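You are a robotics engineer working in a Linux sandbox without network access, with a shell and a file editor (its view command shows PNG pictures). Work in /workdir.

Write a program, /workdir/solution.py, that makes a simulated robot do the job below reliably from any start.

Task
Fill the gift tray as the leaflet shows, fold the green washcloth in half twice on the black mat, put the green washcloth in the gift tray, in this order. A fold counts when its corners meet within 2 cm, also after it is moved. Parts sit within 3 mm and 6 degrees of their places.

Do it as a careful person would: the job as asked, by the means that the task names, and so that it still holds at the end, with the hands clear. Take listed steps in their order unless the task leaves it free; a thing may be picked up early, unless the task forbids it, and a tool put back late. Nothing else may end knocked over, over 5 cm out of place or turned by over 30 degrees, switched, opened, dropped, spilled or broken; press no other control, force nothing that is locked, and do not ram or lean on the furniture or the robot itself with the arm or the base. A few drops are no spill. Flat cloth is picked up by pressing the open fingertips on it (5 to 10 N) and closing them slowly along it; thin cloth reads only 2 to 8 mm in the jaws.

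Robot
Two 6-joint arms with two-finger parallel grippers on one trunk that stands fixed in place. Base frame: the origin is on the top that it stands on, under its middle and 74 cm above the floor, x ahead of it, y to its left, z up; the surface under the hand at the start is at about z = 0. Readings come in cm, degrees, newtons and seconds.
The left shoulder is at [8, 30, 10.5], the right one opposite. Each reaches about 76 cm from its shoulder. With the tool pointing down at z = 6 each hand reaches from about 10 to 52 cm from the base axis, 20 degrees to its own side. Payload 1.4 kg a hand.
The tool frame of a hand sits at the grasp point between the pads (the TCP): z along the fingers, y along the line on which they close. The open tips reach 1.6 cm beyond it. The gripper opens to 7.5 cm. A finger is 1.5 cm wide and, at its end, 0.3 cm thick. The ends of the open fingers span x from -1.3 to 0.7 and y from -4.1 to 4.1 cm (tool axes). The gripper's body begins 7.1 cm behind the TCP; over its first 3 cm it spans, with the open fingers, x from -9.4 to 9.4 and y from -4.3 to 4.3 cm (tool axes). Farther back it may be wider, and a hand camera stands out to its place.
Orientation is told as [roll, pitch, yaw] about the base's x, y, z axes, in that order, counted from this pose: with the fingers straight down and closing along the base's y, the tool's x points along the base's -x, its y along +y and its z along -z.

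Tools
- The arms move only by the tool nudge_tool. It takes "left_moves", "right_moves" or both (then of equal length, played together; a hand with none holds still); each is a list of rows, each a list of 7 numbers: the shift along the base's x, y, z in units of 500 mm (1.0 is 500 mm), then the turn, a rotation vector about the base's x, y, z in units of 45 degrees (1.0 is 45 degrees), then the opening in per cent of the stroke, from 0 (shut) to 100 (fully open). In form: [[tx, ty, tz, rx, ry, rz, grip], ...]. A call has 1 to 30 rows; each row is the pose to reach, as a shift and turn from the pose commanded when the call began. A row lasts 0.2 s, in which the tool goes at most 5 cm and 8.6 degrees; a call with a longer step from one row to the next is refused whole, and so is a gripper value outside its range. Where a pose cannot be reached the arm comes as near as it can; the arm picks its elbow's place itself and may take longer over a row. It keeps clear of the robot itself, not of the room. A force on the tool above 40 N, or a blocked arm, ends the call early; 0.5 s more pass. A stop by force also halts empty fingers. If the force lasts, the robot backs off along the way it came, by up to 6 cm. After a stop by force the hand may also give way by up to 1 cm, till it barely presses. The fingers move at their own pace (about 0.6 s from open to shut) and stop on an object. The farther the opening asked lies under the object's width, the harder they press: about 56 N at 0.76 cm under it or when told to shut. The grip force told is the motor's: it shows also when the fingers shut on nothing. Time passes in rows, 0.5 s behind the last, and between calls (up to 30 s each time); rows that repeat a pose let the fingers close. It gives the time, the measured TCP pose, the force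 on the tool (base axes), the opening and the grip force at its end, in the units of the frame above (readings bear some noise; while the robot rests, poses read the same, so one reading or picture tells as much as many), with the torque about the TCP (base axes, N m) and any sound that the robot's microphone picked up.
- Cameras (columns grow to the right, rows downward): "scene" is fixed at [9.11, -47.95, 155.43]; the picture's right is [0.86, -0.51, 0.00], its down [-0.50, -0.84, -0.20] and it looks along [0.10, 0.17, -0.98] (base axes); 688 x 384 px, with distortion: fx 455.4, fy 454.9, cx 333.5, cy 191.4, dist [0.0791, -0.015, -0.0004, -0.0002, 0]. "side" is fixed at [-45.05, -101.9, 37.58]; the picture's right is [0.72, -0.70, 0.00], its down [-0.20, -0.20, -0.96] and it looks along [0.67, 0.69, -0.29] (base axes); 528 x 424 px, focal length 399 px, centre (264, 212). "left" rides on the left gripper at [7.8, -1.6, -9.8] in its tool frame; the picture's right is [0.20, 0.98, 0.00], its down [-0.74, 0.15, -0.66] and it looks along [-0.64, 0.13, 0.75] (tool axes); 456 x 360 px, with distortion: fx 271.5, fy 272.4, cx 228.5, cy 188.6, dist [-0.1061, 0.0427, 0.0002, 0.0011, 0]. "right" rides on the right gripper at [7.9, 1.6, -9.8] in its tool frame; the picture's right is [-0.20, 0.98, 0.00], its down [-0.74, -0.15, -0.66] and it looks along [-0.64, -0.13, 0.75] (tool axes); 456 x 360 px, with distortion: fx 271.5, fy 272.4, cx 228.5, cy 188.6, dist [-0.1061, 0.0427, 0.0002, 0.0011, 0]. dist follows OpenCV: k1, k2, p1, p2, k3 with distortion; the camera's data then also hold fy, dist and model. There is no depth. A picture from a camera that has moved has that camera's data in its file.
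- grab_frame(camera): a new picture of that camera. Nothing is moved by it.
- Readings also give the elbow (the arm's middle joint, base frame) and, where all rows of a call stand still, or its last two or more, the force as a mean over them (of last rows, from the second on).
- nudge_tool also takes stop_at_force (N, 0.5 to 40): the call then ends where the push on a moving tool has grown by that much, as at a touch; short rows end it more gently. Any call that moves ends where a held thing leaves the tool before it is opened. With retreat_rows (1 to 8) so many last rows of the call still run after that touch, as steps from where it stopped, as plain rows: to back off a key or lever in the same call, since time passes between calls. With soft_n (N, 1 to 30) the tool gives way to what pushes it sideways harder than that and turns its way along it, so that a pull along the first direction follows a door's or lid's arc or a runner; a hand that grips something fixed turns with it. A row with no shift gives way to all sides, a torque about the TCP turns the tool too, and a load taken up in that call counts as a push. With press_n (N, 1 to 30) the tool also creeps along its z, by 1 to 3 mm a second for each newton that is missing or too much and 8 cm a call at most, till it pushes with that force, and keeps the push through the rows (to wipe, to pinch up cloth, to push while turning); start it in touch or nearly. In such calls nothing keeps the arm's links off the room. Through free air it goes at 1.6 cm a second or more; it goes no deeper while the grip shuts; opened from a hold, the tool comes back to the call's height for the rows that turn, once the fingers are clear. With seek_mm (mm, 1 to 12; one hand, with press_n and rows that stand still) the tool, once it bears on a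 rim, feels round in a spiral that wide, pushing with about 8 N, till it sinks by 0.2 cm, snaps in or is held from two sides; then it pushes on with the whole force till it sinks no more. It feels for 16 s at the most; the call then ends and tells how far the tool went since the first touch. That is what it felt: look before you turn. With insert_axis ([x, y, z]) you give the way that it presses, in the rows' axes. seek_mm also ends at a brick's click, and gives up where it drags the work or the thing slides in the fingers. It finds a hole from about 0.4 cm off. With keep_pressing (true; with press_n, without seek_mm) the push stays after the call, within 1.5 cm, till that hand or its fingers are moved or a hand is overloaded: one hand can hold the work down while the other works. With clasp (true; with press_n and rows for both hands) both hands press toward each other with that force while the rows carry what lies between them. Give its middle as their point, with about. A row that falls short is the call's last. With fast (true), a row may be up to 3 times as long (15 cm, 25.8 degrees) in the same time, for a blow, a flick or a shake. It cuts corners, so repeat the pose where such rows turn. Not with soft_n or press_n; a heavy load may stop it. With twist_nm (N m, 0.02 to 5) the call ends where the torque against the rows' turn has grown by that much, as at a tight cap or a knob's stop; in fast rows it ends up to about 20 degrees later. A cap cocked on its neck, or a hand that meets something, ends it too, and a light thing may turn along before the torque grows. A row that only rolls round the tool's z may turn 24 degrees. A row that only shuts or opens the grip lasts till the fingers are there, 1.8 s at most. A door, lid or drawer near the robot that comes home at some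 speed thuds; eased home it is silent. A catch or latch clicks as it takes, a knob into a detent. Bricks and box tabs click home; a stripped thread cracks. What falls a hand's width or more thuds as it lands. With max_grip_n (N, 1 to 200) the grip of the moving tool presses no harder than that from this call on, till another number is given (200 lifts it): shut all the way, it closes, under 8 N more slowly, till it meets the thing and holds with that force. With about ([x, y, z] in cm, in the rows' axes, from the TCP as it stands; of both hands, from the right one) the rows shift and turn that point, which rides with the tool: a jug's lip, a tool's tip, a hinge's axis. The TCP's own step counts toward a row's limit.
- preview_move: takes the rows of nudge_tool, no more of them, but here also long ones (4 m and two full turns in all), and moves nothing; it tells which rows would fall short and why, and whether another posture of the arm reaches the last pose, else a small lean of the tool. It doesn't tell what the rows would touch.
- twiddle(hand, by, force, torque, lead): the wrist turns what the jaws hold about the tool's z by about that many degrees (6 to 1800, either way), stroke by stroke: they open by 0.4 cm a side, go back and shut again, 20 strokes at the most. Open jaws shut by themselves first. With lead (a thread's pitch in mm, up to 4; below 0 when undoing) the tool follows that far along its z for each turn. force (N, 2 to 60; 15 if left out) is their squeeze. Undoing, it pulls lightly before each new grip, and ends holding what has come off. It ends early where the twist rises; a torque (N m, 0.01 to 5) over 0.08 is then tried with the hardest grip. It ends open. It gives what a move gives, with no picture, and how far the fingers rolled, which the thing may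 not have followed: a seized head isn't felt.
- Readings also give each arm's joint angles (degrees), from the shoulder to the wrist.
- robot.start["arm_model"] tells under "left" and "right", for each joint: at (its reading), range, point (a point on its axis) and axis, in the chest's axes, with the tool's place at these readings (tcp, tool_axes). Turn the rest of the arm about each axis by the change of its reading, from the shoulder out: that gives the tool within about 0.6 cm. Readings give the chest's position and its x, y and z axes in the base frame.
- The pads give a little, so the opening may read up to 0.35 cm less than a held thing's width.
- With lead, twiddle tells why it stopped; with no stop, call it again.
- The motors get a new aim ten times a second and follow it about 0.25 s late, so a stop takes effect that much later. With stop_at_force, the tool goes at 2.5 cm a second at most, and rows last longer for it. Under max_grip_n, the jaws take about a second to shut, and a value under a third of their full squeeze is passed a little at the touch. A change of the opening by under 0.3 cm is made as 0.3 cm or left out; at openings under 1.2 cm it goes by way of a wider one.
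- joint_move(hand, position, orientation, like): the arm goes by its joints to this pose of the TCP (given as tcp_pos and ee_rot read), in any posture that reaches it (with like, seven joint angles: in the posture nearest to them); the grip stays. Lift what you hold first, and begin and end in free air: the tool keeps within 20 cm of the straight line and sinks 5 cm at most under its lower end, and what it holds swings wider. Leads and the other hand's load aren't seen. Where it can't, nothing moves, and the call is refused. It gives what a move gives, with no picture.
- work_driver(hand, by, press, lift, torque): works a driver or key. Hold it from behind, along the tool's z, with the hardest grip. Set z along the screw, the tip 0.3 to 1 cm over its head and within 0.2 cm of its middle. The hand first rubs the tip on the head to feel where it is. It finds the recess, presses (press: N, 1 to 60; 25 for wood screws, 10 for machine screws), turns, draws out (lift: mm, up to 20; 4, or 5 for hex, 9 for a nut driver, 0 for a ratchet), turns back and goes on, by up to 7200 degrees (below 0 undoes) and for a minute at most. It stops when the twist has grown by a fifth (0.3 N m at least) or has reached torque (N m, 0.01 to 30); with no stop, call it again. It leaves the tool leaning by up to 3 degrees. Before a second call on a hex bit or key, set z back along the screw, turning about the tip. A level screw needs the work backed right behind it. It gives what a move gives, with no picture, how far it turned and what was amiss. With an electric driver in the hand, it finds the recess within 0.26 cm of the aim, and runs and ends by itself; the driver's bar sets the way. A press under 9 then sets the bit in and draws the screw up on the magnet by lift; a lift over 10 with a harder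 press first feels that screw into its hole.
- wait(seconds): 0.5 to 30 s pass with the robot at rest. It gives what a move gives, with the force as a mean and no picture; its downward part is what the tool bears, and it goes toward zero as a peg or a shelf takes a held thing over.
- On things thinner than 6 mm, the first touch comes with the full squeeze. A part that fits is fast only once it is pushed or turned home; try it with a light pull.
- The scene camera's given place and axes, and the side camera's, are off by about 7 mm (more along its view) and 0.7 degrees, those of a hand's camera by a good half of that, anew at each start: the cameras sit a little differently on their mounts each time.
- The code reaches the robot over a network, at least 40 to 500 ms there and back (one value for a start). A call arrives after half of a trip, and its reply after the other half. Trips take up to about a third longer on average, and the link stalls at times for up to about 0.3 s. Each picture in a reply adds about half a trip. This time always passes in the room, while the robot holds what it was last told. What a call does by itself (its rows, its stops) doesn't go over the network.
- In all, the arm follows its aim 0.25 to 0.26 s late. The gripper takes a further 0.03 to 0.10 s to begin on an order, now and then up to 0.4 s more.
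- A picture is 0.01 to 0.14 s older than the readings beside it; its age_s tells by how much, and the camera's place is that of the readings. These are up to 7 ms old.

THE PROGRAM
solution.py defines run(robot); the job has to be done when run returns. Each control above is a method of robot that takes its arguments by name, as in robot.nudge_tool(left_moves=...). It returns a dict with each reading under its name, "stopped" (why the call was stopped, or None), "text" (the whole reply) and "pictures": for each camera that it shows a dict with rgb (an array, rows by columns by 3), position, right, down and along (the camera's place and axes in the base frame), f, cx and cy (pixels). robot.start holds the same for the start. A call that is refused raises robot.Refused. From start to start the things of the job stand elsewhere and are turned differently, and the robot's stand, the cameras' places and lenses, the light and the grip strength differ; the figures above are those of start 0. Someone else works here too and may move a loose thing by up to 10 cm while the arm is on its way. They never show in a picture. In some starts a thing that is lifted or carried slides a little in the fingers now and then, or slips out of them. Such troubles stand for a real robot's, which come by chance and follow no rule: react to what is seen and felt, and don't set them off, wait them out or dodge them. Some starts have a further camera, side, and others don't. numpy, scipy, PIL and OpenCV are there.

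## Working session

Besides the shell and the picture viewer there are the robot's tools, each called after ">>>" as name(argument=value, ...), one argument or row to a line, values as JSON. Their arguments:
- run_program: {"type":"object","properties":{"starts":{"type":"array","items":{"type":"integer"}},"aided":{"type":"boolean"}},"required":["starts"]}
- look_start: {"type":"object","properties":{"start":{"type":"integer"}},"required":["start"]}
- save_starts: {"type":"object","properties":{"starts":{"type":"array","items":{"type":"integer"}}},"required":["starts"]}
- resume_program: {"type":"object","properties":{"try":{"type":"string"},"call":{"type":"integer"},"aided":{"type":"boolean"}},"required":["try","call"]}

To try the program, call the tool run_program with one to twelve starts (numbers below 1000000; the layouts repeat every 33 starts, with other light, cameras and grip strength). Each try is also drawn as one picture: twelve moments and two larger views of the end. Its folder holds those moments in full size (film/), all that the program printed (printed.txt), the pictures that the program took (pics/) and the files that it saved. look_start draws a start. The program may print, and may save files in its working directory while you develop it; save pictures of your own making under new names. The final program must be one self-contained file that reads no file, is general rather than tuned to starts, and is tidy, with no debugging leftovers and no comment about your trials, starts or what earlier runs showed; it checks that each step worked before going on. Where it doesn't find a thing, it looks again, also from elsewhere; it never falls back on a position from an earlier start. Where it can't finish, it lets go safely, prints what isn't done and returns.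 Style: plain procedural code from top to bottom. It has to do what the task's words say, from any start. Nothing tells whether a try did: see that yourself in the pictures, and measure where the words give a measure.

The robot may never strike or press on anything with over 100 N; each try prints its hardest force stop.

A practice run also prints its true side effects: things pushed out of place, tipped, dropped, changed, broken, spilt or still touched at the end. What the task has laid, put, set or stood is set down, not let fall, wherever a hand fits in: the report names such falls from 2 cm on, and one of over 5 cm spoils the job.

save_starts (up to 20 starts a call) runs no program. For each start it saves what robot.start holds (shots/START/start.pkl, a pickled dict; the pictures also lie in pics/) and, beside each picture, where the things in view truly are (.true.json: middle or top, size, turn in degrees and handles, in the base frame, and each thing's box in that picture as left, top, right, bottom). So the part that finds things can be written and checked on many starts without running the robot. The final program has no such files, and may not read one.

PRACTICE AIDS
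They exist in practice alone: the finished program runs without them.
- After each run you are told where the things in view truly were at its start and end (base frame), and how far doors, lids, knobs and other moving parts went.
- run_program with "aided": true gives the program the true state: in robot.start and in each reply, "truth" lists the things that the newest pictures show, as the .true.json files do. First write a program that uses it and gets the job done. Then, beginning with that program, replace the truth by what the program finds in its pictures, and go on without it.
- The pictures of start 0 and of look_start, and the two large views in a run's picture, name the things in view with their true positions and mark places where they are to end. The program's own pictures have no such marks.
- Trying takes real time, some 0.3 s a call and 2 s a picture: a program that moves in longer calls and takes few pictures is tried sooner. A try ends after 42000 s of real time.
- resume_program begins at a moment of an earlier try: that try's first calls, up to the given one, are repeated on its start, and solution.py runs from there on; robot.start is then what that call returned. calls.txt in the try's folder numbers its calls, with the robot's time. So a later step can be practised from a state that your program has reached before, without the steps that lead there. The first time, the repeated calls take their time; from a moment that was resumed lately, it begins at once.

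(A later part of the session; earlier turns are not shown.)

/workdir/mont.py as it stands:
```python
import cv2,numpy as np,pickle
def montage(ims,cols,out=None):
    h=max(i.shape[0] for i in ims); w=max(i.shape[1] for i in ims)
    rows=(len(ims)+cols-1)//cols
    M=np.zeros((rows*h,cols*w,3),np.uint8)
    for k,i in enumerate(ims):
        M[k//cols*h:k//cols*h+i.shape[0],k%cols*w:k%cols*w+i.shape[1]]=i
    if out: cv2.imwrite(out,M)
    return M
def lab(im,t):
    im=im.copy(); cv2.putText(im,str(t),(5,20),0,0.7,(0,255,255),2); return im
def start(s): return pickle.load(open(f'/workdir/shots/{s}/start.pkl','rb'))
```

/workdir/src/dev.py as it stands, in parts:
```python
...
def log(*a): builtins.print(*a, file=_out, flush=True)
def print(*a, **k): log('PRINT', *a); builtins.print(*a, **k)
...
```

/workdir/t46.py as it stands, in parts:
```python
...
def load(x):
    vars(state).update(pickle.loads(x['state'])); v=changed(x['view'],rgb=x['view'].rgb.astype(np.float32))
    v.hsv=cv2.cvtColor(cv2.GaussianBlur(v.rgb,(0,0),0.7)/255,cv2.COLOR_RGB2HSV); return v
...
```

```bash
cd /workdir && cat src/f_parts.py
```

```text
# ---------------------------------------------------------------- glasses and candles

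def moved(part, pose):
    return changed(part, foot=apply(pose, part.foot), axis=pose[:3, :3] @ part.axis)


def backed_off(poses, distance=4.5):
    return shifted(poses, -distance * poses[..., :3, 2])


def opening_for(part):
    radius, height = SIZES[part.kind]
    return max(2 * radius, height * part.fallen) + 1.5


def room_at(poses, part, skip=()):
    """The clearance of the hand on its way in to each of these poses; none if out of reach."""
    ways = np.array([backed_off(poses, distance) for distance in (0, 2, 4.5)])
    room = clearance('right', ways.reshape(-1, 4, 4), opening_for(part),
                     (part, *skip) + ('tray',) * (in_tray(part.foot) and not part.fallen)).reshape(3, -1)
    return np.where(reachable('right', ways).all(0), room.min(0), -np.inf)


def cross_grasp(part, yaws=0.0, leans=RIGHTING_LEANS[0]):
    """Grips across a fallen part's top end; the usual one lets the hand stand it up."""
    point = part.foot + (GRIP_HEIGHT[part.kind] - 0.6) * part.axis + 0.3 * UP
    return tool_pose(point, yaw_of(-part.axis) + yaws, leans)


def grasps_of(part, turn):
    """Poses in which to grip the part, and how awkward each is."""
    yaws = np.array([0, 180]) if part.fallen else np.arange(-100, 101, 5)
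    yaws, leans = (grid.ravel() for grid in np.meshgrid(yaws, np.arange(-11, 54 - 4 * part.fallen, 4)))
    costs = ((leans - 5) / 12) ** 2
    if not part.fallen:
        poses = tool_pose(part.foot + UP * GRIP_HEIGHT[part.kind], heading('right', part.foot) + yaws, leans)
        return poses, costs + ((yaws - turn) / 50) ** 2
    by_ends = backed_off(tool_pose(middle_of(part), yaw_of(part.axis) + 90 + yaws, leans), TIP + 0.5)
    return np.concatenate([[cross_grasp(part)], cross_grasp(part, yaws, leans), by_ends]), np.r_[0, costs + 8, costs + 8]


def best_grasp(part, skip=(), turn=0):
    """The best pose to grip the part, and its cost: over TIGHT with little room, infinite with none."""
    poses, costs = grasps_of(part, turn)
    room = room_at(poses, part, skip)
    costs = costs + 5 * np.maximum(1.6 - room, 0) + TIGHT * (room < 0.5) * (1.5 - room.clip(-1))
    costs[room < -0.6] = np.inf
    return poses[costs.argmin()], costs.min()


def by_its_ends(held):
    return abs(held.axis[1]) > 0.7


def holds(held):
    radius, height = SIZES[held.kind]
    return abs(finger_gap('right') - (height if by_its_ends(held) else 2 * radius)) < 0.7


def close_in(part, turn):
    """Brings the open hand in front of a standing part; returns the part, the grasp and its goal."""
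    for _ in range(4):
        grasp, cost = best_grasp(part, turn=turn)
        if cost == np.inf:
            break
        planned, least_room = part.foot, min(room_at(grasp[None], part)[0] - 0.3, 0.2)
        travel({'right': backed_off(grasp)}, opening_for(part))
        view = look('right')
        register(view)
        seen = fit_part(view, part, resting_ways(0.5 + part.blur))
        notice(view)
        if part.fallen:
            break
        if seen is None:
            forget(part)
            break
        part = seen
        remember(part)
        grasp = shifted(grasp, part.foot - planned)
        log('close_in', part.kind, planned, part.foot - planned, '%.2f' % part.share)
        if np.linalg.norm(part.foot - planned) < 1.8 and room_at(grasp[None], part)[0] > least_room:
            return part, grasp, aim(view, grasp)
    return None


def close_in_on_fallen(part, turn):
    """As close_in, for a fallen part, which is measured with a slanting look at one of its ends."""
    turns, leans = (grid.ravel() for grid in np.meshgrid(np.arange(-180, 180, 15), [8, 14, 20]))
    yaws = yaw_of(part.axis) + turns
    poses = tool_pose(middle_of(part) + 13 * UP - 12.5 * arm_plane(np.radians(yaws))[0], yaws, leans)
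    poses = eased('right', poses @ make_pose(-state.mount['right'][:3, 3], np.eye(3)))
    sight = np.linspace((poses @ state.mount['right'])[:, :3, 3], middle_of(part), 15)
    costs = (abs(np.sin(np.radians(turns - turn / 3))) + abs(leans - 14) / 30 + 10 * ~reachable('right', poses)
             + np.linalg.norm(turn_between(poses, tool_pose(UP, yaws, leans)), axis=1) / 10
             + 2 * np.maximum(1.5 - clearance('right', poses, OPEN), 0)
             + np.maximum(3 - to_things(sight, [part]).min(0), 0))
    view = look_from('right', poses[costs.argmin()])
    notice(view)
    if not part.fallen:
        return None
    seen = fit_part(view, part, resting_ways(0.5 + part.blur, True))
    log('inspected', seen and (middle_of(seen) - middle_of(part), seen.axis, seen.share))
    forget(part)
    if seen is None:
        return None
    told = with_true_top(view, seen)
    part = changed(told or seen, top_known=told is not None)
    remember(part)
    grasp, cost = best_grasp(part)
    if cost == np.inf:
        return None
    travel({'right': backed_off(grasp)}, opening_for(part))
    return part, grasp, grasp


def take(part, turn):
    """Grips the part; returns it in the tool's frame, or None if that came to nothing."""
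    found = close_in_on_fallen(part, turn) if part.fallen else close_in(part, turn)
    if found is None:
        return None
    part, grasp, goal = found
    follow({'right': [backed_off(goal, 3.6), backed_off(goal, 3.6), goal]}, step=1.2)
    settle({'right': goal}, 0.25)
    grip(['right'], [0.0] * 3, max_grip_n=30)
    forget(part)
    held = moved(part, np.linalg.inv(grasp @ np.linalg.inv(goal) @ hand_pose('right')))
    held.axis = unit(held.axis * ([0, 1, 0] if by_its_ends(held) else [1, 0, 1]))
    held.foot[1] -= middle_of(held)[1]
    if not holds(held):
        let_go_of(part)
        return None
    return held if held.fallen else see_held(held)[1]


def let_go_of(part):
    grip(['right'], [opening_for(part)] * 2)
    follow({'right': eased('right', [backed_off(hand_pose('right'))])}, step=1.5)


def holding_poses(held, foot, yaws):
    """Poses of the hand, facing these ways, in which the held part is upright on this spot."""
    facing = tool_pose(np.zeros(3), yaws)[..., :3, :3]
    across = np.cross(held.axis, [0, 0, -1])
    upright = Rotation.from_rotvec(unit(across) * np.arccos(np.clip(-held.axis[2], -1, 1))).as_matrix()
    return make_pose(foot - facing @ upright @ held.foot, facing @ upright)


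def load_of(held):
    return np.column_stack([part_hull(held), np.zeros(24)])


def see_held(held):
    """Measures the held part and the tray in one picture; returns the view and the part anew."""
    view = look('right')
    tool = tool_in(view)
    for shift, turn in ((0.2, 0.02), (0.6, 0.1)):
        ways = np.diag([shift, 0.03, shift, 0.01, turn, 0])[:5] @ np.kron(np.eye(2), tool[:3, :3].T)
        seen = fit_part(view, moved(held, tool), ways)
        log('  held', seen and (moved(seen, np.linalg.inv(tool)).foot, moved(seen, np.linalg.inv(tool)).axis * 57.3, round(float(seen.share), 2)))
        if seen is not None:
            held = moved(seen, np.linalg.inv(tool))
            break
    view = without(view, [moved(held, tool)])
    register(view)
    return view, held


def bring(held, spot, hover, yaw):
    """Brings the held part upright over this spot of the tray; returns it and its height there."""
    travel({'right': holding_poses(held, on_tray(spot) + UP * (hover + 1.5), yaw)}, load=load_of(held))
    for count in range(5):
        if not holds(held):
            return None
        view, held = see_held(held)
        over, part = on_tray(spot) + UP * hover, moved(held, tool_in(view))
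        miss = part.foot - over
        log('bring', held.kind, 'miss', miss, 'axis', part.axis[:2] * 57.3, 'reg %.2f %d' % (view.fit.share, view.fit.count))
        if count == 4 or count and np.linalg.norm(miss[:2]) < 0.12 and np.linalg.norm(part.axis[:2]) < 0.04:
            return held, hover + miss[2]
        follow({'right': [aim(view, holding_poses(held, over, yaw))]}, step=1.0)


def lower(depth, **options):
    """Lowers the held part till it bears on something; returns how much of the depth is left."""
    before = hand_pose('right')[2, 3]
    press_down(['right'], 5, int(6 + 3.2 * depth), **options)
    return depth - (before - hand_pose('right')[2, 3])


def shows_at(part, spot, sunk):
    """Looks whether the part stands upright on this spot of the tray."""
    for turn in (None, 0, 30):
        if turn is not None:
            travel({'right': eased('right', [vantage(part.foot, turn)])[0]}, OPEN)
        view = look('right')
        register(view)
        part.foot = on_tray(spot)
        seen = fit_part(view, part, resting_ways(0.2), sunk)
        log('placed', part.kind, seen and (seen.foot - part.foot, seen.axis[:2] * 57.3, round(float(seen.share), 2)))
        if seen is not None and (abs(seen.foot - part.foot) < [1.2, 1.2, 0.7]).all():
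            return True
    return False


def set_down(held, spot, sunk, yaw):
    """Stands the held part on this spot of the tray, so far below a rim; returns it if it is there.

    A glass hardly shows against the wood, so it also counts if it was felt to sink home.
    """
    for attempt in range(4):
        brought = bring(held, spot, sunk + 0.5, yaw)
        if brought is None:
            break
        held, depth = brought
        left = lower(depth)
        log('lowered', held.kind, 'depth %.2f left %.2f' % (depth, left))
        if left > 0.6 and attempt:
            left = lower(left, seek_mm=4)
            log('sought', 'left %.2f' % left)
        state.doubt[SLOT['tray'], SLOT['tray']] += np.square([0.15, 0.15, 0.007])
        if left < 0.6 or not sunk:
            break
    else:
        park(held)
        return None
    felt_home, part = holds(held) and held.kind == 'glass', upright(held.kind, on_tray(spot), 0.0)
    if holds(held) and ((FINGER_ENDS - held.foot) @ held.axis).min() < sunk + 0.3:
        follow({'right': [shifted(hand_pose('right'), 0.4 * UP)]})
        log('eased off')
    over_spot = np.linalg.norm((hand_pose('right')[:3, 3] - part.foot)[:2]) < 4
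    let_go_of(held)
    if over_spot:
        remember(part)
        if shows_at(part, spot, sunk) or felt_home:
            return part
        forget(part)
    return None


def park(held):
    """Stands the held part in the tray's bay, where there is most room for the hand."""
    spots = np.array([BAY_CENTRE + [x, y, 0] for x in (-6, 0, 6) for y in (-3, 4)])
    costs = []
    for spot in spots:
        yaws = heading('right', on_tray(spot)) + np.arange(-40, 41, 10)
        room = np.minimum(room_at(holding_poses(held, on_tray(spot), yaws), held, ('tray',)),
                          min([np.linalg.norm(part.foot - on_tray(spot)) - 5.5 for part in state.parts] + [2]))
        costs += [(np.linalg.norm(spot - BAY_CENTRE) / 20 + abs(yaw - yaws[4]) / 200 - free, tuple(spot), yaw)
                  for yaw, free in zip(yaws, room)]
    _, spot, yaw = min(costs)
    set_down(held, np.array(spot), 0.0, yaw)


def lay_aside(held):
    """Sets a part that had fallen over down on a free spot of the table.

    It is stood up if the grip allows that; else it is laid so that the next grip does.
    """
    here, options = hand_pose('right'), []
    stands = held.top_known and held.axis[0] > 0.6 and held.axis[2] < -0.6
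    yaws, lean = np.arange(-100, 101, 20), RIGHTING_LEANS[1] if stands else np.degrees(np.arcsin(-here[2, 0]))
    for spot in on_tray(nearby(np.array([0, -30, 0]), 25, 11)):
        if beside_tray(spot, -19, -39) and spot[0] > TABLE_BACK + 8:
            poses = tool_pose(np.zeros(3), heading('right', spot) + yaws, lean)
            hull = apply(poses, part_hull(held))
            poses = shifted(poses, spot - np.column_stack([hull[..., :2].mean(1), hull[..., 2].min(1)]))
            room = np.minimum(room_at(poses, held), clearance('right', poses, 0, load=load_of(held)) - 1)
            if not stands:
                room = np.minimum(room, room_at(np.array([cross_grasp(moved(held, pose)) for pose in poses]), held))
            costs = np.linalg.norm(spot - here[:3, 3]) / 30 + abs(yaws) / 200 - np.minimum(room, 3.5)
            options.append((costs.min(), poses[costs.argmin()]))
    goal = min(options, key=lambda option: option[0])[1]
    log('lay_aside', held.kind, 'ends' if by_its_ends(held) else 'across', stands, goal[:3, 3], min(option[0] for option in options))
    follow({'right': eased('right', [shifted(here, 6 * UP)])}, step=2)
    travel({'right': shifted(goal, 4 * UP)}, load=load_of(held))
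    if holds(held):
        follow({'right': [shifted(goal, 1.5 * UP)]}, step=1.2)
        settle({'right': shifted(goal, 1.5 * UP)}, 0.4)
        left = lower(2.0)
        log('laid aside', left)
        part = moved(held, hand_pose('right'))
        remember(upright(held.kind, part.foot * [1, 1, 0], SURE) if stands else changed(part, blur=SURE))
    let_go_of(held)


def next_to_move(kind):
    """The part of this kind that is easiest to take, or else one that is in its way."""
    parts = loose_parts(kind)
    costs = [best_grasp(part)[1] for part in parts]
    if min(costs) >= TIGHT:
        others = [part for part in state.parts if part.loose and part.blur < SURE]
        for count in range(1, 4):
            for group in combinations(others, count):
                near = [part for part in parts if all(0 < apart(part, other) < 18 for other in group)]
                if any(best_grasp(part, group)[1] < TIGHT for part in near):
                    blocker = min(group, key=lambda part: best_grasp(part)[1])
                    if best_grasp(blocker)[1] < TIGHT:
                        return blocker
    if min(costs) == np.inf:
        raise GiveUp(f'there is no room to take the {kind}')
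    return parts[np.argmin([cost - TIGHT / 2 * in_tray(part.foot) for part, cost in zip(parts, costs)])]


def seat(kind, recess):
    """Puts a part of this kind into the recess, or into the glass that stands there."""
    spot = RECESSES[recess] * [1, 1, 0] + UP * SEAT_HEIGHT[kind]
    rim = TRAY_SIZE[2] if kind == 'glass' else SEAT_HEIGHT['glass'] + SIZES['glass'][1]
    wanted = [kind] * (len(RECESSES) - recess if kind == 'glass' else 1)
    near, turns = None, [0, 0, 40, -40, 80, -80]
    for _ in range(16):
        search(wanted, near)
        if not loose_parts(kind):
            break
        part = next_to_move(kind)
        near, held = part.foot * [1, 1, 0], take(part, turns[0])
        log('took', part.kind, held is not None)
        if held is None:
            turns = turns[1:] + turns[:1]
            continue
        yaws = tray_yaw() + np.array([0, 10, -10, 20, -20])
        room = room_at(holding_poses(held, on_tray(spot), yaws), held, ('tray',))
        if held.fallen:
            lay_aside(held)
        elif held.kind != kind or held.axis[2] > -np.cos(np.radians(19)) or room.max() < 0.1:
            park(held)
        else:
            seated = set_down(held, spot, rim - spot[2], yaws[np.minimum(room, 0.4).argmax()])
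            if seated is not None:
                seated.loose, state.seated[recess] = False, seated
                return
        near = hand_pose('right')[:3, 3] * [1, 1, 0]
    raise GiveUp(f'the {kind} is not in its place')


def fill_tray():
    order = study_tray()
    search(['glass'] * len(RECESSES) + order)
    for kinds in (['glass'] * len(RECESSES), order):
        for recess, kind in enumerate(kinds):
            seat(kind, recess)
```

```bash
cd /workdir && cat src/g_cloth.py src/w_run.py src/dev.py
```

```text
# ---------------------------------------------------------------- seeing the washcloth
# The cloth's corners are listed near left, near right, far right, far left.

def nearest_hand(point):
    return min(SIDE, key=lambda hand: np.linalg.norm(point - state.base[hand]))


def rest_pose(hand):
    return eased(hand, [tool_pose(state.base[hand] * [1, 1, 0] + [24, 0, 14], 0, 10)])[0]


def at_rest(hand):
    return np.linalg.norm(hand_pose(hand)[:3, 3] - rest_pose(hand)[:3, 3]) < 3


def rest(hands):
    """Lifts these hands out of the way, in front of their shoulders."""
    for hand in hands:
        if not at_rest(hand):
            travel({hand: rest_pose(hand)})


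def work_alone(hand):
    rest([other for other in SIDE if other != hand])


def look_down_on(point, hand, turn):
    work_alone(hand)
    offset = (point - state.base[hand]) * [1, 1, 0]
    short = np.interp(np.linalg.norm(offset), [20, 40], [0, 2.5])
    poses = eased(hand, tool_pose(point * [1, 1, 0] - short * unit(offset) + 12 * UP,
                                  heading(hand, point) + turn + np.array([0, 25, -25])))
    return look_from(hand, poses[np.minimum(clearance(hand, poses, OPEN), 1.5).argmax()])


def footprint(view, grid, layers):
    """Which of these places on the ground are under the cloth, and which are in sight."""
    pixels = [pixels_of(view, grid + height * UP) for height in (0.05, PILE_HEIGHT[layers] + 0.05)]
    green = np.min([sample(paint(view, 'cloth'), where) for where in pixels], 0) > 0.5
    seen = np.all([in_sight(view, where) for where in pixels], 0)
    _, labels, stats, _ = cv2.connectedComponentsWithStats(
        cv2.morphologyEx((green & seen).astype(np.uint8), cv2.MORPH_OPEN, np.ones((3, 3))))
    return (labels > 0) & (stats[labels, cv2.CC_STAT_AREA] > 150), seen


def outermost(view, grid, outward, layers):
    """The cloth's outermost point among these places, and whether it is in plain sight."""
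    cloth, seen = footprint(view, grid, layers)
    if not cloth.any():
        return None, False
    reach = np.where(cloth, grid @ outward, -np.inf)
    point = grid[reach > reach.max() - 0.1].mean(0) + 0.05 * outward
    inside = reach.max() < (grid @ outward).max() - 0.5
    return point, inside and seen[np.linalg.norm(grid - point, axis=-1) < 0.7].all()


def corner_near(view, guess, outward, layers, reach):
    count = int(20 * reach) + 1
    corner, sure = outermost(view, nearby(guess, reach, count).reshape(count, count, 3), outward, layers)
    return corner, sure and abs(corner - guess).max() < reach - 0.5


def find_corner(guess, outward, layers, hand):
    for turn in (0, 30, -30, 0, 30):
        view = look_down_on(guess, hand, turn)
        corner, sure = corner_near(view, guess, outward, layers, 8)
        if view.registered and sure:
            return corner
        if corner is None:
            guess = guess - 6 * outward
        elif view.registered:
            guess = corner
    raise GiveUp('a corner of the washcloth is not to be seen')


def see_cloth(guesses, layers):
    """Looks down on each corner of the cloth and returns them; a bad fold shows as a long side."""
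    found = np.zeros((4, 3))
    for hand in sorted(SIDE, key=at_rest):
        for k, outward in enumerate(diagonals_of(guesses)):
            if nearest_hand(guesses[k]) == hand:
                found[k] = from_mat(find_corner(guesses[k], outward, layers, hand))
    log('SEEN', layers, (found + TRUE_MAT())[:, :2].ravel(), sides_of(found), cloth_truth())
    sides = sides_of(found)
    if (sides > 1.06 * PILE_SIDES[layers]).any() or (sides < PILE_SIDES[layers] - 4.5).any():
        raise GiveUp(f'the washcloth does not lie square: its sides are {sides.round(1)} cm')
    return on_mat(found)


def axes_of(corners):
    """The cloth's directions away from the robot and to its left."""
    ahead, left = CORNER_SIGNS[:, :2].T @ corners * [1, 1, 0]
    ahead = unit(unit(ahead) + np.cross(unit(left), UP))
    return ahead, np.cross(UP, ahead)


def diagonals_of(corners):
    return unit(CORNER_SIGNS[:, :2] @ np.array(axes_of(corners)))


def sides_of(corners):
    """The lengths of the near, right, far and left side."""
    return np.linalg.norm(corners - np.roll(corners, -1, 0), axis=1)


# ---------------------------------------------------------------- handling the washcloth

def turned(direction, angle):
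    return Rotation.from_rotvec(UP * angle, degrees=True).apply(direction)


def tips_pose(point, inward, side, lean, tilt=0.0):
    """The hand with its tips on the point, closing along inward and facing to one side of it.

    The tilt lifts the inner finger.
    """
    yaw = yaw_of(inward) + 90 * side
    turn = Rotation.from_rotvec(np.cross(inward, UP) * tilt, degrees=True).as_matrix() @ tool_pose(point, yaw, lean)[..., :3, :3]
    return make_pose(point - TIP * turn[..., 2], turn)


def tips_of(hand):
    return apply(hand_pose(hand), [0, 0, TIP])


def pinch_pose(pinch, gap, height=0.0):
    """The hand at this gap, with the inner finger on the cloth and the outer one on the mat."""
    style, gap = pinch.style, max(gap, 0.8)
    tilt = min(np.arcsin(min(style.pile / gap, 1)), np.radians(style.tilt))
    rise = max(gap / 2 * np.sin(tilt), 0.6 * style.pile - gap / 2 * np.sin(tilt))
    back = gap / 2 * np.cos(tilt) - style.lead * (pinch.opening - gap)
    return tips_pose(pinch.inner - back * pinch.inward + (height + rise) * UP,
                     pinch.inward, pinch.side, pinch.lean, np.degrees(tilt))


def margin_at(edge, inward, style):
    """How far beside the cloth the outer finger can stand without hooking the mat's edge."""
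    margins = np.arange(0.45, style.margin + 0.01, 0.05)
    fits = (abs(from_mat(edge - margins[:, None] * inward)) < MAT_SIZE / 2 - 0.45)[:, :2].all(1)
    return margins[fits].max(initial=margins[0])


def landing(pinch):
    """Where the tips go, and their direction there, to lay the source corner on the target."""
    offset, inward = pinch.inner - pinch.source, pinch.inward
    if pinch.folds:
        way = unit(pinch.target - pinch.source)
        offset, inward = offset - 2 * (offset @ way) * way, 2 * (inward @ way) * way - inward
    else:
        offset, inward = turned(offset, pinch.turn), turned(inward, pinch.turn)
    return pinch.target + offset + pinch.shift, inward


def plan_pinch(hand, layers, edge, inward, attempt, **aims):
    """How the hand best stands to pinch the cloth at this point of its edge and to lay it down.

    It reaches further in after a miss, and where the outstretched arm gives way more.
    """
    style, leans = PINCHES[layers], np.arange(-12, 43, 3)
    extra = 0.2 * attempt + np.interp(np.linalg.norm(edge - state.base[hand]), [45, 62], [0, 0.7])

    def best_lean(*poses):
        poses = np.array(poses)
        room = clearance(hand, poses.reshape(-1, 4, 4), style.depth + 1).reshape(len(poses), -1).min(0)
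        costs = (((leans - style.lean) / 15) ** 2 + 10 * np.maximum(0.8 - room, 0)
                 + 100 * ~reachable(hand, poses).all(0))
        return leans[costs.argmin()], costs.min()

    options = []
    for side, skew in product((1, -1), (0, 10, -10, 20, -20, 30, -30)):
        way, depth = turned(inward, skew), min(style.depth + extra + abs(skew) / 35, OPEN - style.margin)
        pinch = SimpleNamespace(layers=layers, style=style, edge=edge, inward=way, inner=edge + depth * way,
                                opening=depth + margin_at(edge, way, style), side=side, lean=leans, **aims)
        tips, direction = landing(pinch)
        pinch.lean, first = best_lean(pinch_pose(pinch, pinch.opening + 0.8), pinch_pose(pinch, 0, 1))
        pinch.last_lean, last = best_lean(*(tips_pose(tips + UP * lift, direction, side, leans) for lift in (0, 2)))
        options.append((first + last + (skew / 10) ** 2, pinch))
    cost, pinch = min(options, key=lambda option: option[0])
    if cost > 100:
        raise GiveUp('the washcloth is out of reach')
    return pinch


def hover(pinches):
    """Brings the open hands just over their edges and measures those anew.

    Returns the pictures, or None if an edge is not where it was seen.
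    """
    for hand, pinch in pinches.items():
        if np.linalg.norm(pinch.edge - state.base[hand]) > 55:
            look_down_on(pinch.edge, hand, 0)
    state.opening.update({hand: pinch.opening for hand, pinch in pinches.items()})
    travel({hand: eased(hand, [pinch_pose(pinch, pinch.opening, 3)])[0] for hand, pinch in pinches.items()})
    views = {hand: look(hand) for hand in pinches}
    along, across = np.meshgrid(np.linspace(-4, 4, 81), np.linspace(-0.5, 0.5, 11))
    for hand, pinch in pinches.items():
        register(views[hand])
        strip = pinch.edge + along[..., None] * pinch.inward + across[..., None] * np.cross(UP, pinch.inward)
        edge, sure = outermost(views[hand], strip, -pinch.inward, pinch.layers)
        off = np.inf if edge is None else (edge - pinch.edge) @ pinch.inward
        log('hover', hand, 'lean', pinch.lean, pinch.last_lean, sure, 'off %.2f open %.2f' % (off, pinch.opening), 'reg %.2f %d' % (views[hand].fit.share, views[hand].fit.count))
        if abs(off) > 1.5:
            return None
        edge = pinch.edge + sure * off * pinch.inward
        pinch.inner = edge + (finger_gap(hand) - margin_at(edge, pinch.inward, pinch.style)) * pinch.inward
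    return views


def close_on(pinches, views):
    """Presses the open fingertips on the cloth and sweeps the outer finger to the inner one."""
    goals = {hand: aim(views[hand], pinch_pose(pinch, pinch.opening, 1.0)) for hand, pinch in pinches.items()}
    follow({hand: [goal] for hand, goal in goals.items()})
    settle(goals, 0.2)
    force = max(pinch.style.force for pinch in pinches.values())
    press_down(pinches, force, 5, max_grip_n=200)
    log('touch', *[tips_of(hand) - pinch_pose(pinch, pinch.opening)[:3] @ [0, 0, TIP, 1] for hand, pinch in pinches.items()])
    state.opening.update({hand: 0.0 for hand in pinches})
    for _ in range(4):
        count, rows = max(int((max(map(finger_gap, pinches)) - 1.6) / 0.35), 0), {}
        for hand, pinch in pinches.items():
            gaps = np.linspace(finger_gap(hand), min(finger_gap(hand), 1.6), count + 1)
            poses = np.array([pinch_pose(pinch, gap) for gap in [*gaps, gaps[-1]]])
            rows[hand] = rows_for(poses[0], poses[1:], np.r_[gaps[1:], 0])
        if not nudge(rows, press_n=force, insert_axis=DOWN):
            break
    log('pinched', *[(tips_of(hand) - pinch.inner, finger_gap(hand)) for hand, pinch in pinches.items()])


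def spread_out(hand, inward, style):
    """Lets go with the inner finger standing, so that the outer one smooths the edge flat."""
    gaps = np.linspace(1.3, style.depth + 1, 9)
    state.opening[hand] = gaps[-1]
    nudge({hand: rows_for(np.eye(4), make_pose(-(gaps[:, None] - 0.8) / 2 * inward, np.eye(3)), gaps)})
    log('opened', dev_look(hand))
    follow({hand: eased(hand, [shifted(hand_pose(hand), 7 * UP)])}, step=2)


def take_cloth(pinches):
    """Pinches the cloth with these hands; if one gets no good hold, all let go again."""
    views = hover(pinches)
    if views is None:
        return False
    close_on(pinches, views)
    if all(pinch.style.gap < finger_gap(hand) < 2 for hand, pinch in pinches.items()):
        return True
    for hand, pinch in pinches.items():
        spread_out(hand, pinch.inward, pinch.style)
    return False


def carry(paths, step=3.5):
    """Takes the pinched cloth along these paths; returns whether every hand still holds it."""
    for _ in range(4):
        stopped = follow(paths, step)
        if min(finger_gap(hand) for hand in paths) < 0.12:
            return False
        if not stopped:
            break
        done = min(np.linalg.norm(path[:, :3, 3] - hand_pose(hand)[:3, 3], axis=1).argmin()
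                   for hand, path in paths.items())
        paths = {hand: path[min(done + 1, len(path) - 1):] for hand, path in paths.items()}
    return True


def lift_off(hands):
    """Opens the fingers a little and draws them up out of the cloth."""
    lifts, gaps = np.array([0.1, 0.2, 0.3, 1, 2.5, 4.5, 7]), np.array([1.4, 2.2, 3, 3, 3, 3, 3])
    state.opening.update({hand: gaps[-1] for hand in hands})
    paths = {hand: eased(hand, shifted(hand_pose(hand), lifts[:, None] * UP)) for hand in hands}
    if nudge({hand: rows_for(hand_pose(hand), path, gaps) for hand, path in paths.items()}):
        follow({hand: path[-1:] for hand, path in paths.items()})


def arc_of(hand, pinch, first):
    """The way from the pinch over the cloth to the landing."""
    shares = np.linspace(0, 1, 17)[1:, None]
    last = tips_pose(*landing(pinch), pinch.side, pinch.last_lean)
    lifts = pinch.height * np.minimum(2.5 * np.minimum(shares, 1 - shares), 1)
    return eased(hand, shifted(between(first, last, len(shares)), lifts * UP))


def fold_over(pinches):
    """Lays the pinched edge on the opposite one, which is measured again on the way.

    If the cloth slips out of a hand, it is laid back and False is returned.
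    """
    firsts = {hand: tips_pose(tips_of(hand), pinch.inward, pinch.side, pinch.lean) for hand, pinch in pinches.items()}
    if not carry({hand: arc_of(hand, pinch, firsts[hand])[:11] for hand, pinch in pinches.items()}):
        follow({hand: eased(hand, [shifted(first, 6 * UP), shifted(first, 0.5 * UP)])
                for hand, first in firsts.items()})
        lift_off(list(pinches))
        return False
    arcs = {}
    for hand, pinch in pinches.items():
        view = look(hand)
        if register(view):
            corner, sure = corner_near(view, pinch.target, pinch.outward, pinch.layers, 2.5)
            log('target', hand, sure, corner is not None and corner - pinch.target)
            if sure:
                pinch.target = corner
        arcs[hand] = aim(view, arc_of(hand, pinch, firsts[hand])[11:])
    carry(arcs)
    settle({hand: arc[-1] for hand, arc in arcs.items()}, 0.25)
    log('landed', *[(hand_pose(hand)[:3, 3] - arc[-1, :3, 3], finger_gap(hand)) for hand, arc in arcs.items()])
    lift_off(list(pinches))
    return True


def first_fold(corners):
    """Folds the far half onto the near half with both hands; returns the new outline."""
    for attempt in range(PINCH_ATTEMPTS):
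        ahead, left = axes_of(corners)
        pinches = {hand: plan_pinch(hand, 1, corners[far] - 1.3 * SIDE[hand] * left, -ahead, attempt,
                                    folds=True, height=8, source=corners[far], target=corners[near],
                                    outward=diagonals_of(corners)[near],
                                    shift=-1.4 * ahead - inset * left + 1.0 * UP)
                   for hand, near, far, inset in (('left', 0, 3, 0.7), ('right', 1, 2, 0.0))}
        if take_cloth(pinches) and fold_over(pinches):
            return see_cloth((corners + corners[[0, 1, 1, 0]]) / 2, 2)
        corners = see_cloth(corners, 1)
    raise GiveUp('the washcloth cannot be pinched')


def second_fold(corners):
    """Folds the left half onto the right half with the left hand; returns the new outline."""
    for attempt in range(PINCH_ATTEMPTS):
        ahead, left = axes_of(corners)
        work_alone('left')
        pinches = {'left': plan_pinch('left', 2, corners[0] + 6.1 * ahead, -left, attempt,
                                      folds=True, height=9, source=corners[0], target=corners[1],
                                      outward=diagonals_of(corners)[1], shift=-1.7 * left + 1.7 * UP)}
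        if take_cloth(pinches) and fold_over(pinches):
            return see_cloth((corners + corners[[1, 1, 2, 2]]) / 2, 4)
        corners = see_cloth(corners, 2)
    raise GiveUp('the folded washcloth cannot be pinched')


def lay_in_bay(hand, pinch):
    """Lifts the pinched edge high over the tray's wall and draws it down onto the bay's floor.

    Returns False if the cloth slips out as it is lifted.
    """
    first, (last, inward), height = tips_of(hand), landing(pinch), pinch.height
    across = np.cross(pinch.inward, UP) * ((last - first) @ np.cross(pinch.inward, UP))
    steps = [(first + 0.15 * across, height / 2 + 1, pinch.inward, pinch.style.tilt),
             (first + 0.5 * across - pinch.inward, height, pinch.inward, 20),
             (first + across - 5 * pinch.inward, height, inward, 15),
             (last + 8 * pinch.inward, height, inward, 15),
             (last + 4 * pinch.inward, 0.7 * height + 0.5, inward, 12),
             (last + 1.5 * pinch.inward, 3.2, inward, 8), (last, last[2], inward, 5)]
    path = eased(hand, [tips_pose(point * [1, 1, 0] + level * UP, way, pinch.side, pinch.last_lean, tilt)
                        for point, level, way, tilt in steps])
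    lifted = carry({hand: path[:4]}, step=2)
    if lifted and carry({hand: path[4:]}, step=2):
        press_down([hand], 4, 2)
    log('laid', tips_of(hand) - last, finger_gap(hand), dev_look(hand))
    spread_out(hand, inward, pinch.style)
    return lifted


def put_in_tray(corners):
    """Takes the folded cloth by its loose corners and lays it in the bay.

    Hanging from that corner it twists, so the hand turns the other way.
    """
    goals = on_tray(BAY_CENTRE + CORNER_SIGNS * 6.7)
    for attempt in range(PINCH_ATTEMPTS):
        ahead, left = axes_of(corners)
        hand = 'right' if np.linalg.norm(corners[1] - state.base['right']) < 35 else 'left'
        work_alone(hand)
        pinch = plan_pinch(hand, 4, corners[1] + 2.4 * ahead, left, attempt,
                           folds=False, height=9, source=corners[1], target=goals[1],
                           turn=tray_yaw() - yaw_of(ahead) - TWIST,
                           shift=0.8 * ahead - 0.3 * left + 1.3 * UP)
        if take_cloth({hand: pinch}) and lay_in_bay(hand, pinch):
            if to_box(see_cloth(goals, 4), *bay_box()).max() > 1.0:
                raise GiveUp("the washcloth hangs over the bay's wall")
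            return
        corners = see_cloth(corners, 4)
    raise GiveUp('the folded washcloth cannot be pinched')
# ---------------------------------------------------------------- the job

def clear_hands():
    """Sets down whatever a hand still holds, and takes both hands back to where they began."""
    for hand in SIDE:
        if state.opening[hand] == 0:
            if finger_gap(hand) > 0.12:
                press_down([hand], 5, 30)
            grip([hand], [min(finger_gap(hand) + 1.5, OPEN)] * 2)
            follow({hand: eased(hand, [backed_off(hand_pose(hand), 7)])}, step=2)
    for hand in sorted(SIDE, key=at_rest):
        travel({hand: state.home[hand]}, OPEN)


def run(robot):
    start_up(robot)
    to_do = ['fill the gift tray', 'fold the washcloth', 'fold it again', 'put it in the tray']
    try:
        find_tray_and_mat()
        fill_tray()
        to_do.pop(0)
        corners = first_fold(see_cloth(on_mat(CORNER_SIGNS * CLOTH_SIZE / 2 + UP * MAT_SIZE[2]), 1))
        to_do.pop(0)
        corners = second_fold(corners)
        to_do.pop(0)
        put_in_tray(corners)
        print('Done: the tray is filled and the folded washcloth lies in it.')
    except (GiveUp, robot.Refused) as reason:
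        print(f'Not done: {", ".join(to_do)} ({reason}).')
    try:
        clear_hands()
    except (GiveUp, robot.Refused) as reason:
        print(f'Not done: clear the hands ({reason}).')
# ======================= development wrapper (not part of the final program)
import os, pickle, builtins, traceback, time as _time
np.set_printoptions(precision=2, suppress=True, linewidth=220)
_out = open('out.txt', 'w')
def cloth_truth():
    t = true('green washcloth')
    if not t: return ''
    c = np.array(t[0]['own_corners']); d = np.linalg.norm(c[:, None, :2] - c[:, :2], axis=2)
    return 'TRUE %s f1 %.1f %.1f all %.1f' % (c.tolist(), d[0, 3], d[1, 2], d.max())
def log(*a): builtins.print(*a, file=_out, flush=True)
def print(*a, **k): log('PRINT', *a); builtins.print(*a, **k)
START = int(os.getcwd().split('start')[-1].split('_')[0]) if 'start' in os.getcwd() else 0
LOG = []; TRUTH = {}; TAG = ['']
def true(name): return TRUTH.get(name, [])
def snapshot(): return {k: pickle.loads(pickle.dumps(v)) for k, v in vars(state).items() if k not in ('robot', 'greys', 'reading', 'views')}
class Spy:
    def __init__(s, robot):
        s.robot = robot; s.start = robot.start; s.n = 0; s.last = s.lean(robot.start); s.see(robot.start)
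        LOG.append(dict(kind='start', start={k: v for k, v in robot.start.items()}))
    def lean(s, r): return {k: v for k, v in r.items() if k not in ('pictures', 'truth', 'text', 'arm_model')}
    def see(s, r):
        if r.get('truth'):
            for n in {t['name'] for t in r['truth']}: TRUTH[n] = [t for t in r['truth'] if t['name'] == n]
    def __getattr__(s, name):
        if name == 'Refused': return s.robot.Refused
        def call(**k):
            t = _time.time(); r = getattr(s.robot, name)(**k); s.n += 1; s.see(r)
            if name == 'grab_frame':
                import inspect
                who = '<'.join(f.function for f in inspect.stack(0)[1:5] if f.function not in ('look', 'call'))
                LOG.append(dict(kind='pic', n=s.n, cam=k['camera'], tag=TAG[0], who=who, pic=r['pictures'][k['camera']], truth=r.get('truth'), r=s.last, state=snapshot()))
                log(f"#{s.n} pic {k['camera']} {who}")
            elif name != 'preview_move':
                s.last = s.lean(r); hs = [h for h in SIDE if h + '_moves' in k] or list(SIDE)
                extra = r["text"].split("chest axes")[-1].split("]]", 1)[-1].replace("\n", " ").strip()[:260]
                n = len(k.get(hs[0] + '_moves', []))
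                LOG.append(dict(kind='move', n=s.n, args=k, r=s.last, extra=extra))
                log(f"#{s.n} t={r['time_s']} {n}r {_time.time()-t:.0f}s", {a: b for a, b in k.items() if 'moves' not in a} or '', *[f"| {h[0]} {r[h+'_tcp_pos']} {r[h+'_ee_rot']} F{r[h+'_force']} g{r[h+'_finger_gap']}" for h in hs], r['stopped'] or '', extra)
            return r
        return call
def run(robot):
    try: MAIN(Spy(robot))
    except Exception: log(traceback.format_exc()); builtins.print('EXC', traceback.format_exc()[-300:])
    finally: pickle.dump(LOG, open('log.pkl', 'wb'))
def TRUE_MAT(): return np.array([29.8, 1.5 + 30 * (START % 33 in (13, 19, 24)), 0])
def dev_look(hand): look(hand); return ''
```

```bash
cd /workdir && cat sm.py && grep -h "^SEEN" runs/018_start*/out.txt | sed -e 's/^SEEN \([0-9]\) .*TRUE/\1/' | head -60
```

```text
# sm.py RUN [c|p]: summary of cloth / parts
import sys,re,glob,numpy as np
np.set_printoptions(precision=1,suppress=True,linewidth=200)
f=lambda a:' '.join('%.1f'%x for x in np.ravel(a))
for d in sorted(glob.glob('runs/%s_*'%sys.argv[1]),key=lambda d:int(d.split('start')[1].split('_')[0])):
    o=[]; nb=0
    for l in open(d+'/out.txt'):
        if 'c' in sys.argv[2]:
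            if l.startswith('VARIANT'): o.append(l[8:].strip())
            if l.startswith('pinched'): o.append('g'+'/'.join(re.findall(r'\]\), ([\d.]+)\)',l)))
            if l.startswith('SEEN') and l[5] in'24' and 'TRUE' in l:
                c=np.array(eval(l.split('TRUE')[1].split('f1')[0]))
                if l[5]=='2': o.append('F1(%s|%s)'%(f((c[3]-c[0])[:2]),f((c[2]-c[1])[:2])))
                else: o.append('[%s|%s|%s]=%s'%(*[f((c[k]-c[1])[:2]) for k in(0,2,3)],l.split('all')[1].strip()))
            if l.startswith('WIPE'): o.append('\n      '+l.strip())
        if 'p' in sys.argv[2]:
            if l.startswith('took'): o.append(l.split()[1][:2]+('' if 'True' in l else '-'))
            if l.startswith('bring'): nb+=1
            if l.startswith('lowered'): o.append('%d:%s'%(nb,l.split()[-1])); nb=0
            if l.startswith('sought'): o.append('S'+l.split()[-1])
        if l.startswith('PRINT') or 'Error' in l: o.append(l.strip())
        if 'force on the tool passed' in l or 'blocked' in l: o.append('STOP'+l.split()[0])
    print(d.split('start')[1],*o)
1 [[14.9, 15.6, 0.6], [15.6, -12.5, 0.6], [44.0, -12.3, 0.6], [43.3, 15.8, 0.6]] f1 28.4 28.4 all 40.3
2 [[15.3, 15.7, 0.6], [15.9, -12.5, 0.6], [16.2, -13.1, 1.8], [15.3, 14.7, 1.9]] f1 1.0 0.7 all 28.8
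4 [[16.3, -12.6, 3.3], [15.9, -12.5, 0.6], [15.9, -12.9, 1.2], [16.0, -13.6, 1.7]] f1 1.0 0.4 all 1.1
4 [[23.1, -33.9, 3.6], [23.5, -34.0, 0.9], [23.2, -34.5, 1.4], [23.4, -34.6, 1.9]] f1 0.8 0.6 all 0.8
1 [[14.9, 15.6, 0.6], [15.6, -12.5, 0.6], [44.0, -12.3, 0.6], [43.3, 15.8, 0.6]] f1 28.4 28.4 all 40.3
2 [[15.4, 15.7, 0.6], [15.9, -12.5, 0.6], [16.0, -12.8, 1.7], [15.5, 15.0, 1.9]] f1 0.7 0.3 all 28.5
4 [[16.2, -12.6, 3.2], [15.9, -12.5, 0.6], [15.8, -12.7, 1.2], [15.9, -13.7, 1.7]] f1 1.1 0.2 all 1.2
4 [[23.1, -34.6, 3.6], [23.3, -34.9, 0.9], [23.0, -35.2, 1.5], [23.6, -36.1, 1.5]] f1 1.6 0.4 all 1.6
1 [[14.9, 15.6, 0.6], [15.6, -12.5, 0.6], [44.0, -12.3, 0.6], [43.3, 15.8, 0.6]] f1 28.4 28.4 all 40.3
2 [[15.2, 15.7, 0.6], [15.9, -12.5, 0.6], [15.9, -12.7, 1.7], [15.1, 14.8, 1.8]] f1 0.9 0.2 all 28.4
4 [[16.4, -12.3, 2.7], [15.9, -12.5, 0.6], [15.7, -12.7, 1.2], [16.2, -13.5, 1.7]] f1 1.2 0.3 all 1.2
4 [[23.4, -34.4, 3.4], [23.5, -34.9, 0.9], [23.2, -35.2, 1.4], [24.2, -35.8, 1.6]] f1 1.6 0.4 all 1.6
1 [[14.9, 15.6, 0.6], [15.6, -12.5, 0.6], [44.0, -12.3, 0.6], [43.3, 15.8, 0.6]] f1 28.4 28.4 all 40.3
2 [[15.4, 15.7, 0.6], [15.9, -12.5, 0.6], [16.3, -12.9, 1.4], [15.5, 14.5, 2.0]] f1 1.2 0.6 all 28.6
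4 [[16.2, -12.9, 2.7], [15.9, -12.5, 0.6], [16.0, -13.0, 1.2], [15.6, -13.4, 1.7]] f1 0.8 0.5 all 0.9
4 [[23.1, -34.9, 3.2], [23.4, -34.2, 0.9], [23.6, -35.2, 1.1], [23.3, -35.4, 1.6]] f1 0.5 1.0 all 1.2
1 [[14.9, 15.6, 0.6], [15.6, -12.5, 0.6], [44.0, -12.3, 0.6], [43.3, 15.8, 0.6]] f1 28.4 28.4 all 40.3
2 [[15.4, 15.7, 0.6], [16.0, -12.5, 0.6], [16.0, -12.7, 1.9], [15.5, 14.8, 2.0]] f1 0.9 0.2 all 28.4
4 [[16.1, -12.4, 3.3], [16.0, -12.5, 0.6], [15.8, -12.6, 1.2], [15.9, -13.5, 1.7]] f1 1.1 0.2 all 1.1
4 [[22.9, -34.5, 3.7], [23.3, -34.6, 0.9], [22.9, -34.5, 1.9], [23.4, -35.3, 2.1]] f1 0.9 0.4 all 0.9
1 [[15.0, 44.4, 0.6], [16.2, 16.3, 0.6], [44.5, 17.1, 0.6], [43.4, 45.2, 0.6]] f1 28.4 28.3 all 40.2
2 [[15.4, 44.5, 0.6], [16.7, 16.4, 0.6], [17.3, 16.8, 2.1], [14.9, 43.3, 1.9]] f1 1.3 0.7 all 28.1
4 [[17.1, 17.1, 2.6], [16.7, 16.4, 0.6], [17.0, 16.6, 1.2], [16.4, 15.9, 1.5]] f1 1.4 0.4 all 1.4
4 [[24.1, -3.9, 3.2], [24.3, -4.4, 0.9], [24.2, -4.1, 1.5], [23.8, -5.2, 1.6]] f1 1.3 0.3 all 1.3
1 [[14.9, 15.6, 0.6], [15.6, -12.5, 0.6], [44.0, -12.3, 0.6], [43.3, 15.8, 0.6]] f1 28.4 28.4 all 40.3
2 [[15.3, 15.7, 0.6], [15.9, -12.5, 0.6], [16.1, -12.8, 1.9], [15.3, 14.9, 1.9]] f1 0.8 0.4 all 28.5
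4 [[16.2, -12.7, 3.3], [15.9, -12.6, 0.6], [15.8, -13.0, 1.2], [15.9, -13.5, 1.7]] f1 0.9 0.4 all 0.9
4 [[23.0, -34.2, 3.6], [23.5, -33.9, 0.9], [23.1, -34.6, 1.3], [23.2, -34.8, 1.8]] f1 0.6 0.8 all 0.9
1 [[14.9, 15.6, 0.6], [15.6, -12.5, 0.6], [44.0, -12.3, 0.6], [43.3, 15.8, 0.6]] f1 28.4 28.4 all 40.3
2 [[15.4, 15.7, 0.6], [16.2, -12.6, 0.6], [16.0, -12.7, 1.8], [15.3, 14.8, 1.9]] f1 0.9 0.2 all 28.4
4 [[16.3, -12.4, 3.3], [16.2, -12.6, 0.6], [15.9, -12.7, 1.2], [15.8, -13.3, 1.7]] f1 1.0 0.3 all 1.0
4 [[23.2, -34.0, 3.6], [23.7, -34.1, 0.9], [23.2, -34.7, 1.4], [23.4, -34.8, 1.9]] f1 0.8 0.8 all 0.8
1 [[14.9, 15.6, 0.6], [15.6, -12.5, 0.6], [44.0, -12.3, 0.6], [43.3, 15.8, 0.6]] f1 28.4 28.4 all 40.3
2 [[15.5, 15.7, 0.6], [15.9, -12.5, 0.6], [16.1, -12.9, 1.8], [15.2, 14.8, 1.9]] f1 0.9 0.4 all 28.6
4 [[16.2, -12.6, 3.2], [15.9, -12.5, 0.6], [15.8, -12.7, 1.2], [15.8, -13.6, 1.7]] f1 1.1 0.2 all 1.1
4 [[23.4, -34.8, 3.6], [24.0, -35.2, 0.9], [23.5, -35.3, 1.5], [24.0, -36.2, 1.6]] f1 1.5 0.5 all 1.5
1 [[14.9, 15.6, 0.6], [15.6, -12.5, 0.6], [44.0, -12.3, 0.6], [43.3, 15.8, 0.6]] f1 28.4 28.4 all 40.3
2 [[15.5, 15.7, 0.6], [16.1, -12.5, 0.6], [16.1, -12.8, 1.8], [15.4, 14.9, 1.9]] f1 0.8 0.3 all 28.5
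4 [[16.1, -12.4, 3.3], [16.1, -12.5, 0.6], [15.9, -12.7, 1.2], [15.8, -13.6, 1.7]] f1 1.2 0.3 all 1.2
4 [[23.0, -34.0, 3.6], [23.6, -34.4, 0.9], [23.1, -34.5, 1.5], [23.6, -35.4, 1.6]] f1 1.5 0.5 all 1.5
```

```bash
cd /workdir && cat off.py rp.py && ls runs/018_start58 runs/018_start58/film && python3 - <<'E'
import pickle
L=pickle.load(open('runs/018_start58/log.pkl','rb'))
p=[l for l in L if l['kind']=='pic' and l.get('truth') and any(t['name']=='green washcloth' for t in l['truth'])]
for q in (p[0],p[-1]):
    print([t for t in q['truth'] if t['name']=='green washcloth'])
E
```

```text
# offline helpers: loads the sources into one namespace
import glob,pickle,sys,time
from mont import montage,lab,start
for f in sorted(glob.glob('/workdir/src/[a-z]_*.py')): exec(compile(open(f).read(),f,'exec'))
np.set_printoptions(precision=2,suppress=True,linewidth=200)
def fake(st): start_up(SimpleNamespace(start=st))
def draw(view,outl=(),scale=1,hid=True):
    im=np.clip(view.rgb[...,::-1],0,255).astype(np.uint8).copy()
    if hid:
        c,_=cv2.findContours(view.hidden,cv2.RETR_LIST,cv2.CHAIN_APPROX_NONE); cv2.drawContours(im,c,-1,(255,0,255),1)
    im=cv2.resize(im,None,fx=scale,fy=scale,interpolation=cv2.INTER_CUBIC)
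    for P in outl:
        for a in (pixels_of(view,P)+.5)*scale-.5:
            if abs(a).max()<5000: cv2.circle(im,(int(a[0]*16),int(a[1]*16)),14,(0,255,255),-1,cv2.LINE_AA,4)
    return im
def fixtures(view):
    T,M=flat_pose(known('tray')),flat_pose(known('mat'))
    return [placed(T,tray_outline(apply(np.linalg.inv(T),view.pose[:3,3])))[:,0],placed(M,box_edge(MAT_SIZE,apply(np.linalg.inv(M),view.pose[:3,3]),BRIGHTER))[:,0]]
from off import *
import re
def logs(d): return pickle.load(open(d+'/log.pkl','rb'))
def restore(L,e):
    fake(L[0]['start'])
    for x in L[1:]:
        if x is e: break
        if x['kind']=='pic' and x['cam']==e['cam'] and x['n']%3==0: white_balance(x['cam'],np.asarray(x['pic']['rgb'],np.float32))
    vars(state).update(pickle.loads(pickle.dumps(e['state']))); state.reading=e['r']
    return make_view(e['cam'],e['pic'])
def pics(L,who,cam='right'): return [e for e in L if e['kind']=='pic' and e['cam']==cam and re.search(who,e['who']+' #%d '%e['n'])]
def up(im): return im[::-1,::-1].copy()
runs/018_start58:
calls.txt
film
film.png
log.pkl
out.txt
pics
printed.txt
solution.py

runs/018_start58/film:
00_0s.png
01_27s.png
02_47s.png
03_71s.png
04_99s.png
05_129s.png
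06_157s.png
07_208s.png
08_262s.png
09_327s.png
10_386s.png
11_482s.png
[{'name': 'green washcloth', 'centre': [29.9, 1.4, 0.6], 'corners': [[14.9, 15.6, 0.6], [15.6, -12.5, 0.6], [44.0, -12.3, 0.6], [43.3, 15.8, 0.6]], 'top_z': 0.7, 'own_corners': [[14.9, 15.6, 0.6], [15.6, -12.5, 0.6], [44.0, -12.3, 0.6], [43.3, 15.8, 0.6]], 'lies_open': 1.0}]
[{'name': 'green washcloth', 'centre': [29.1, -27.2, 2.0], 'corners': [[21.5, -22.0, 3.0], [23.2, -34.8, 1.8], [36.5, -32.7, 3.6], [35.3, -20.5, 2.3]], 'top_z': 4.5, 'own_corners': [[23.0, -34.2, 3.6], [23.5, -33.9, 0.9], [23.1, -34.6, 1.3], [23.2, -34.8, 1.8]], 'lies_open': 0.26}]
```

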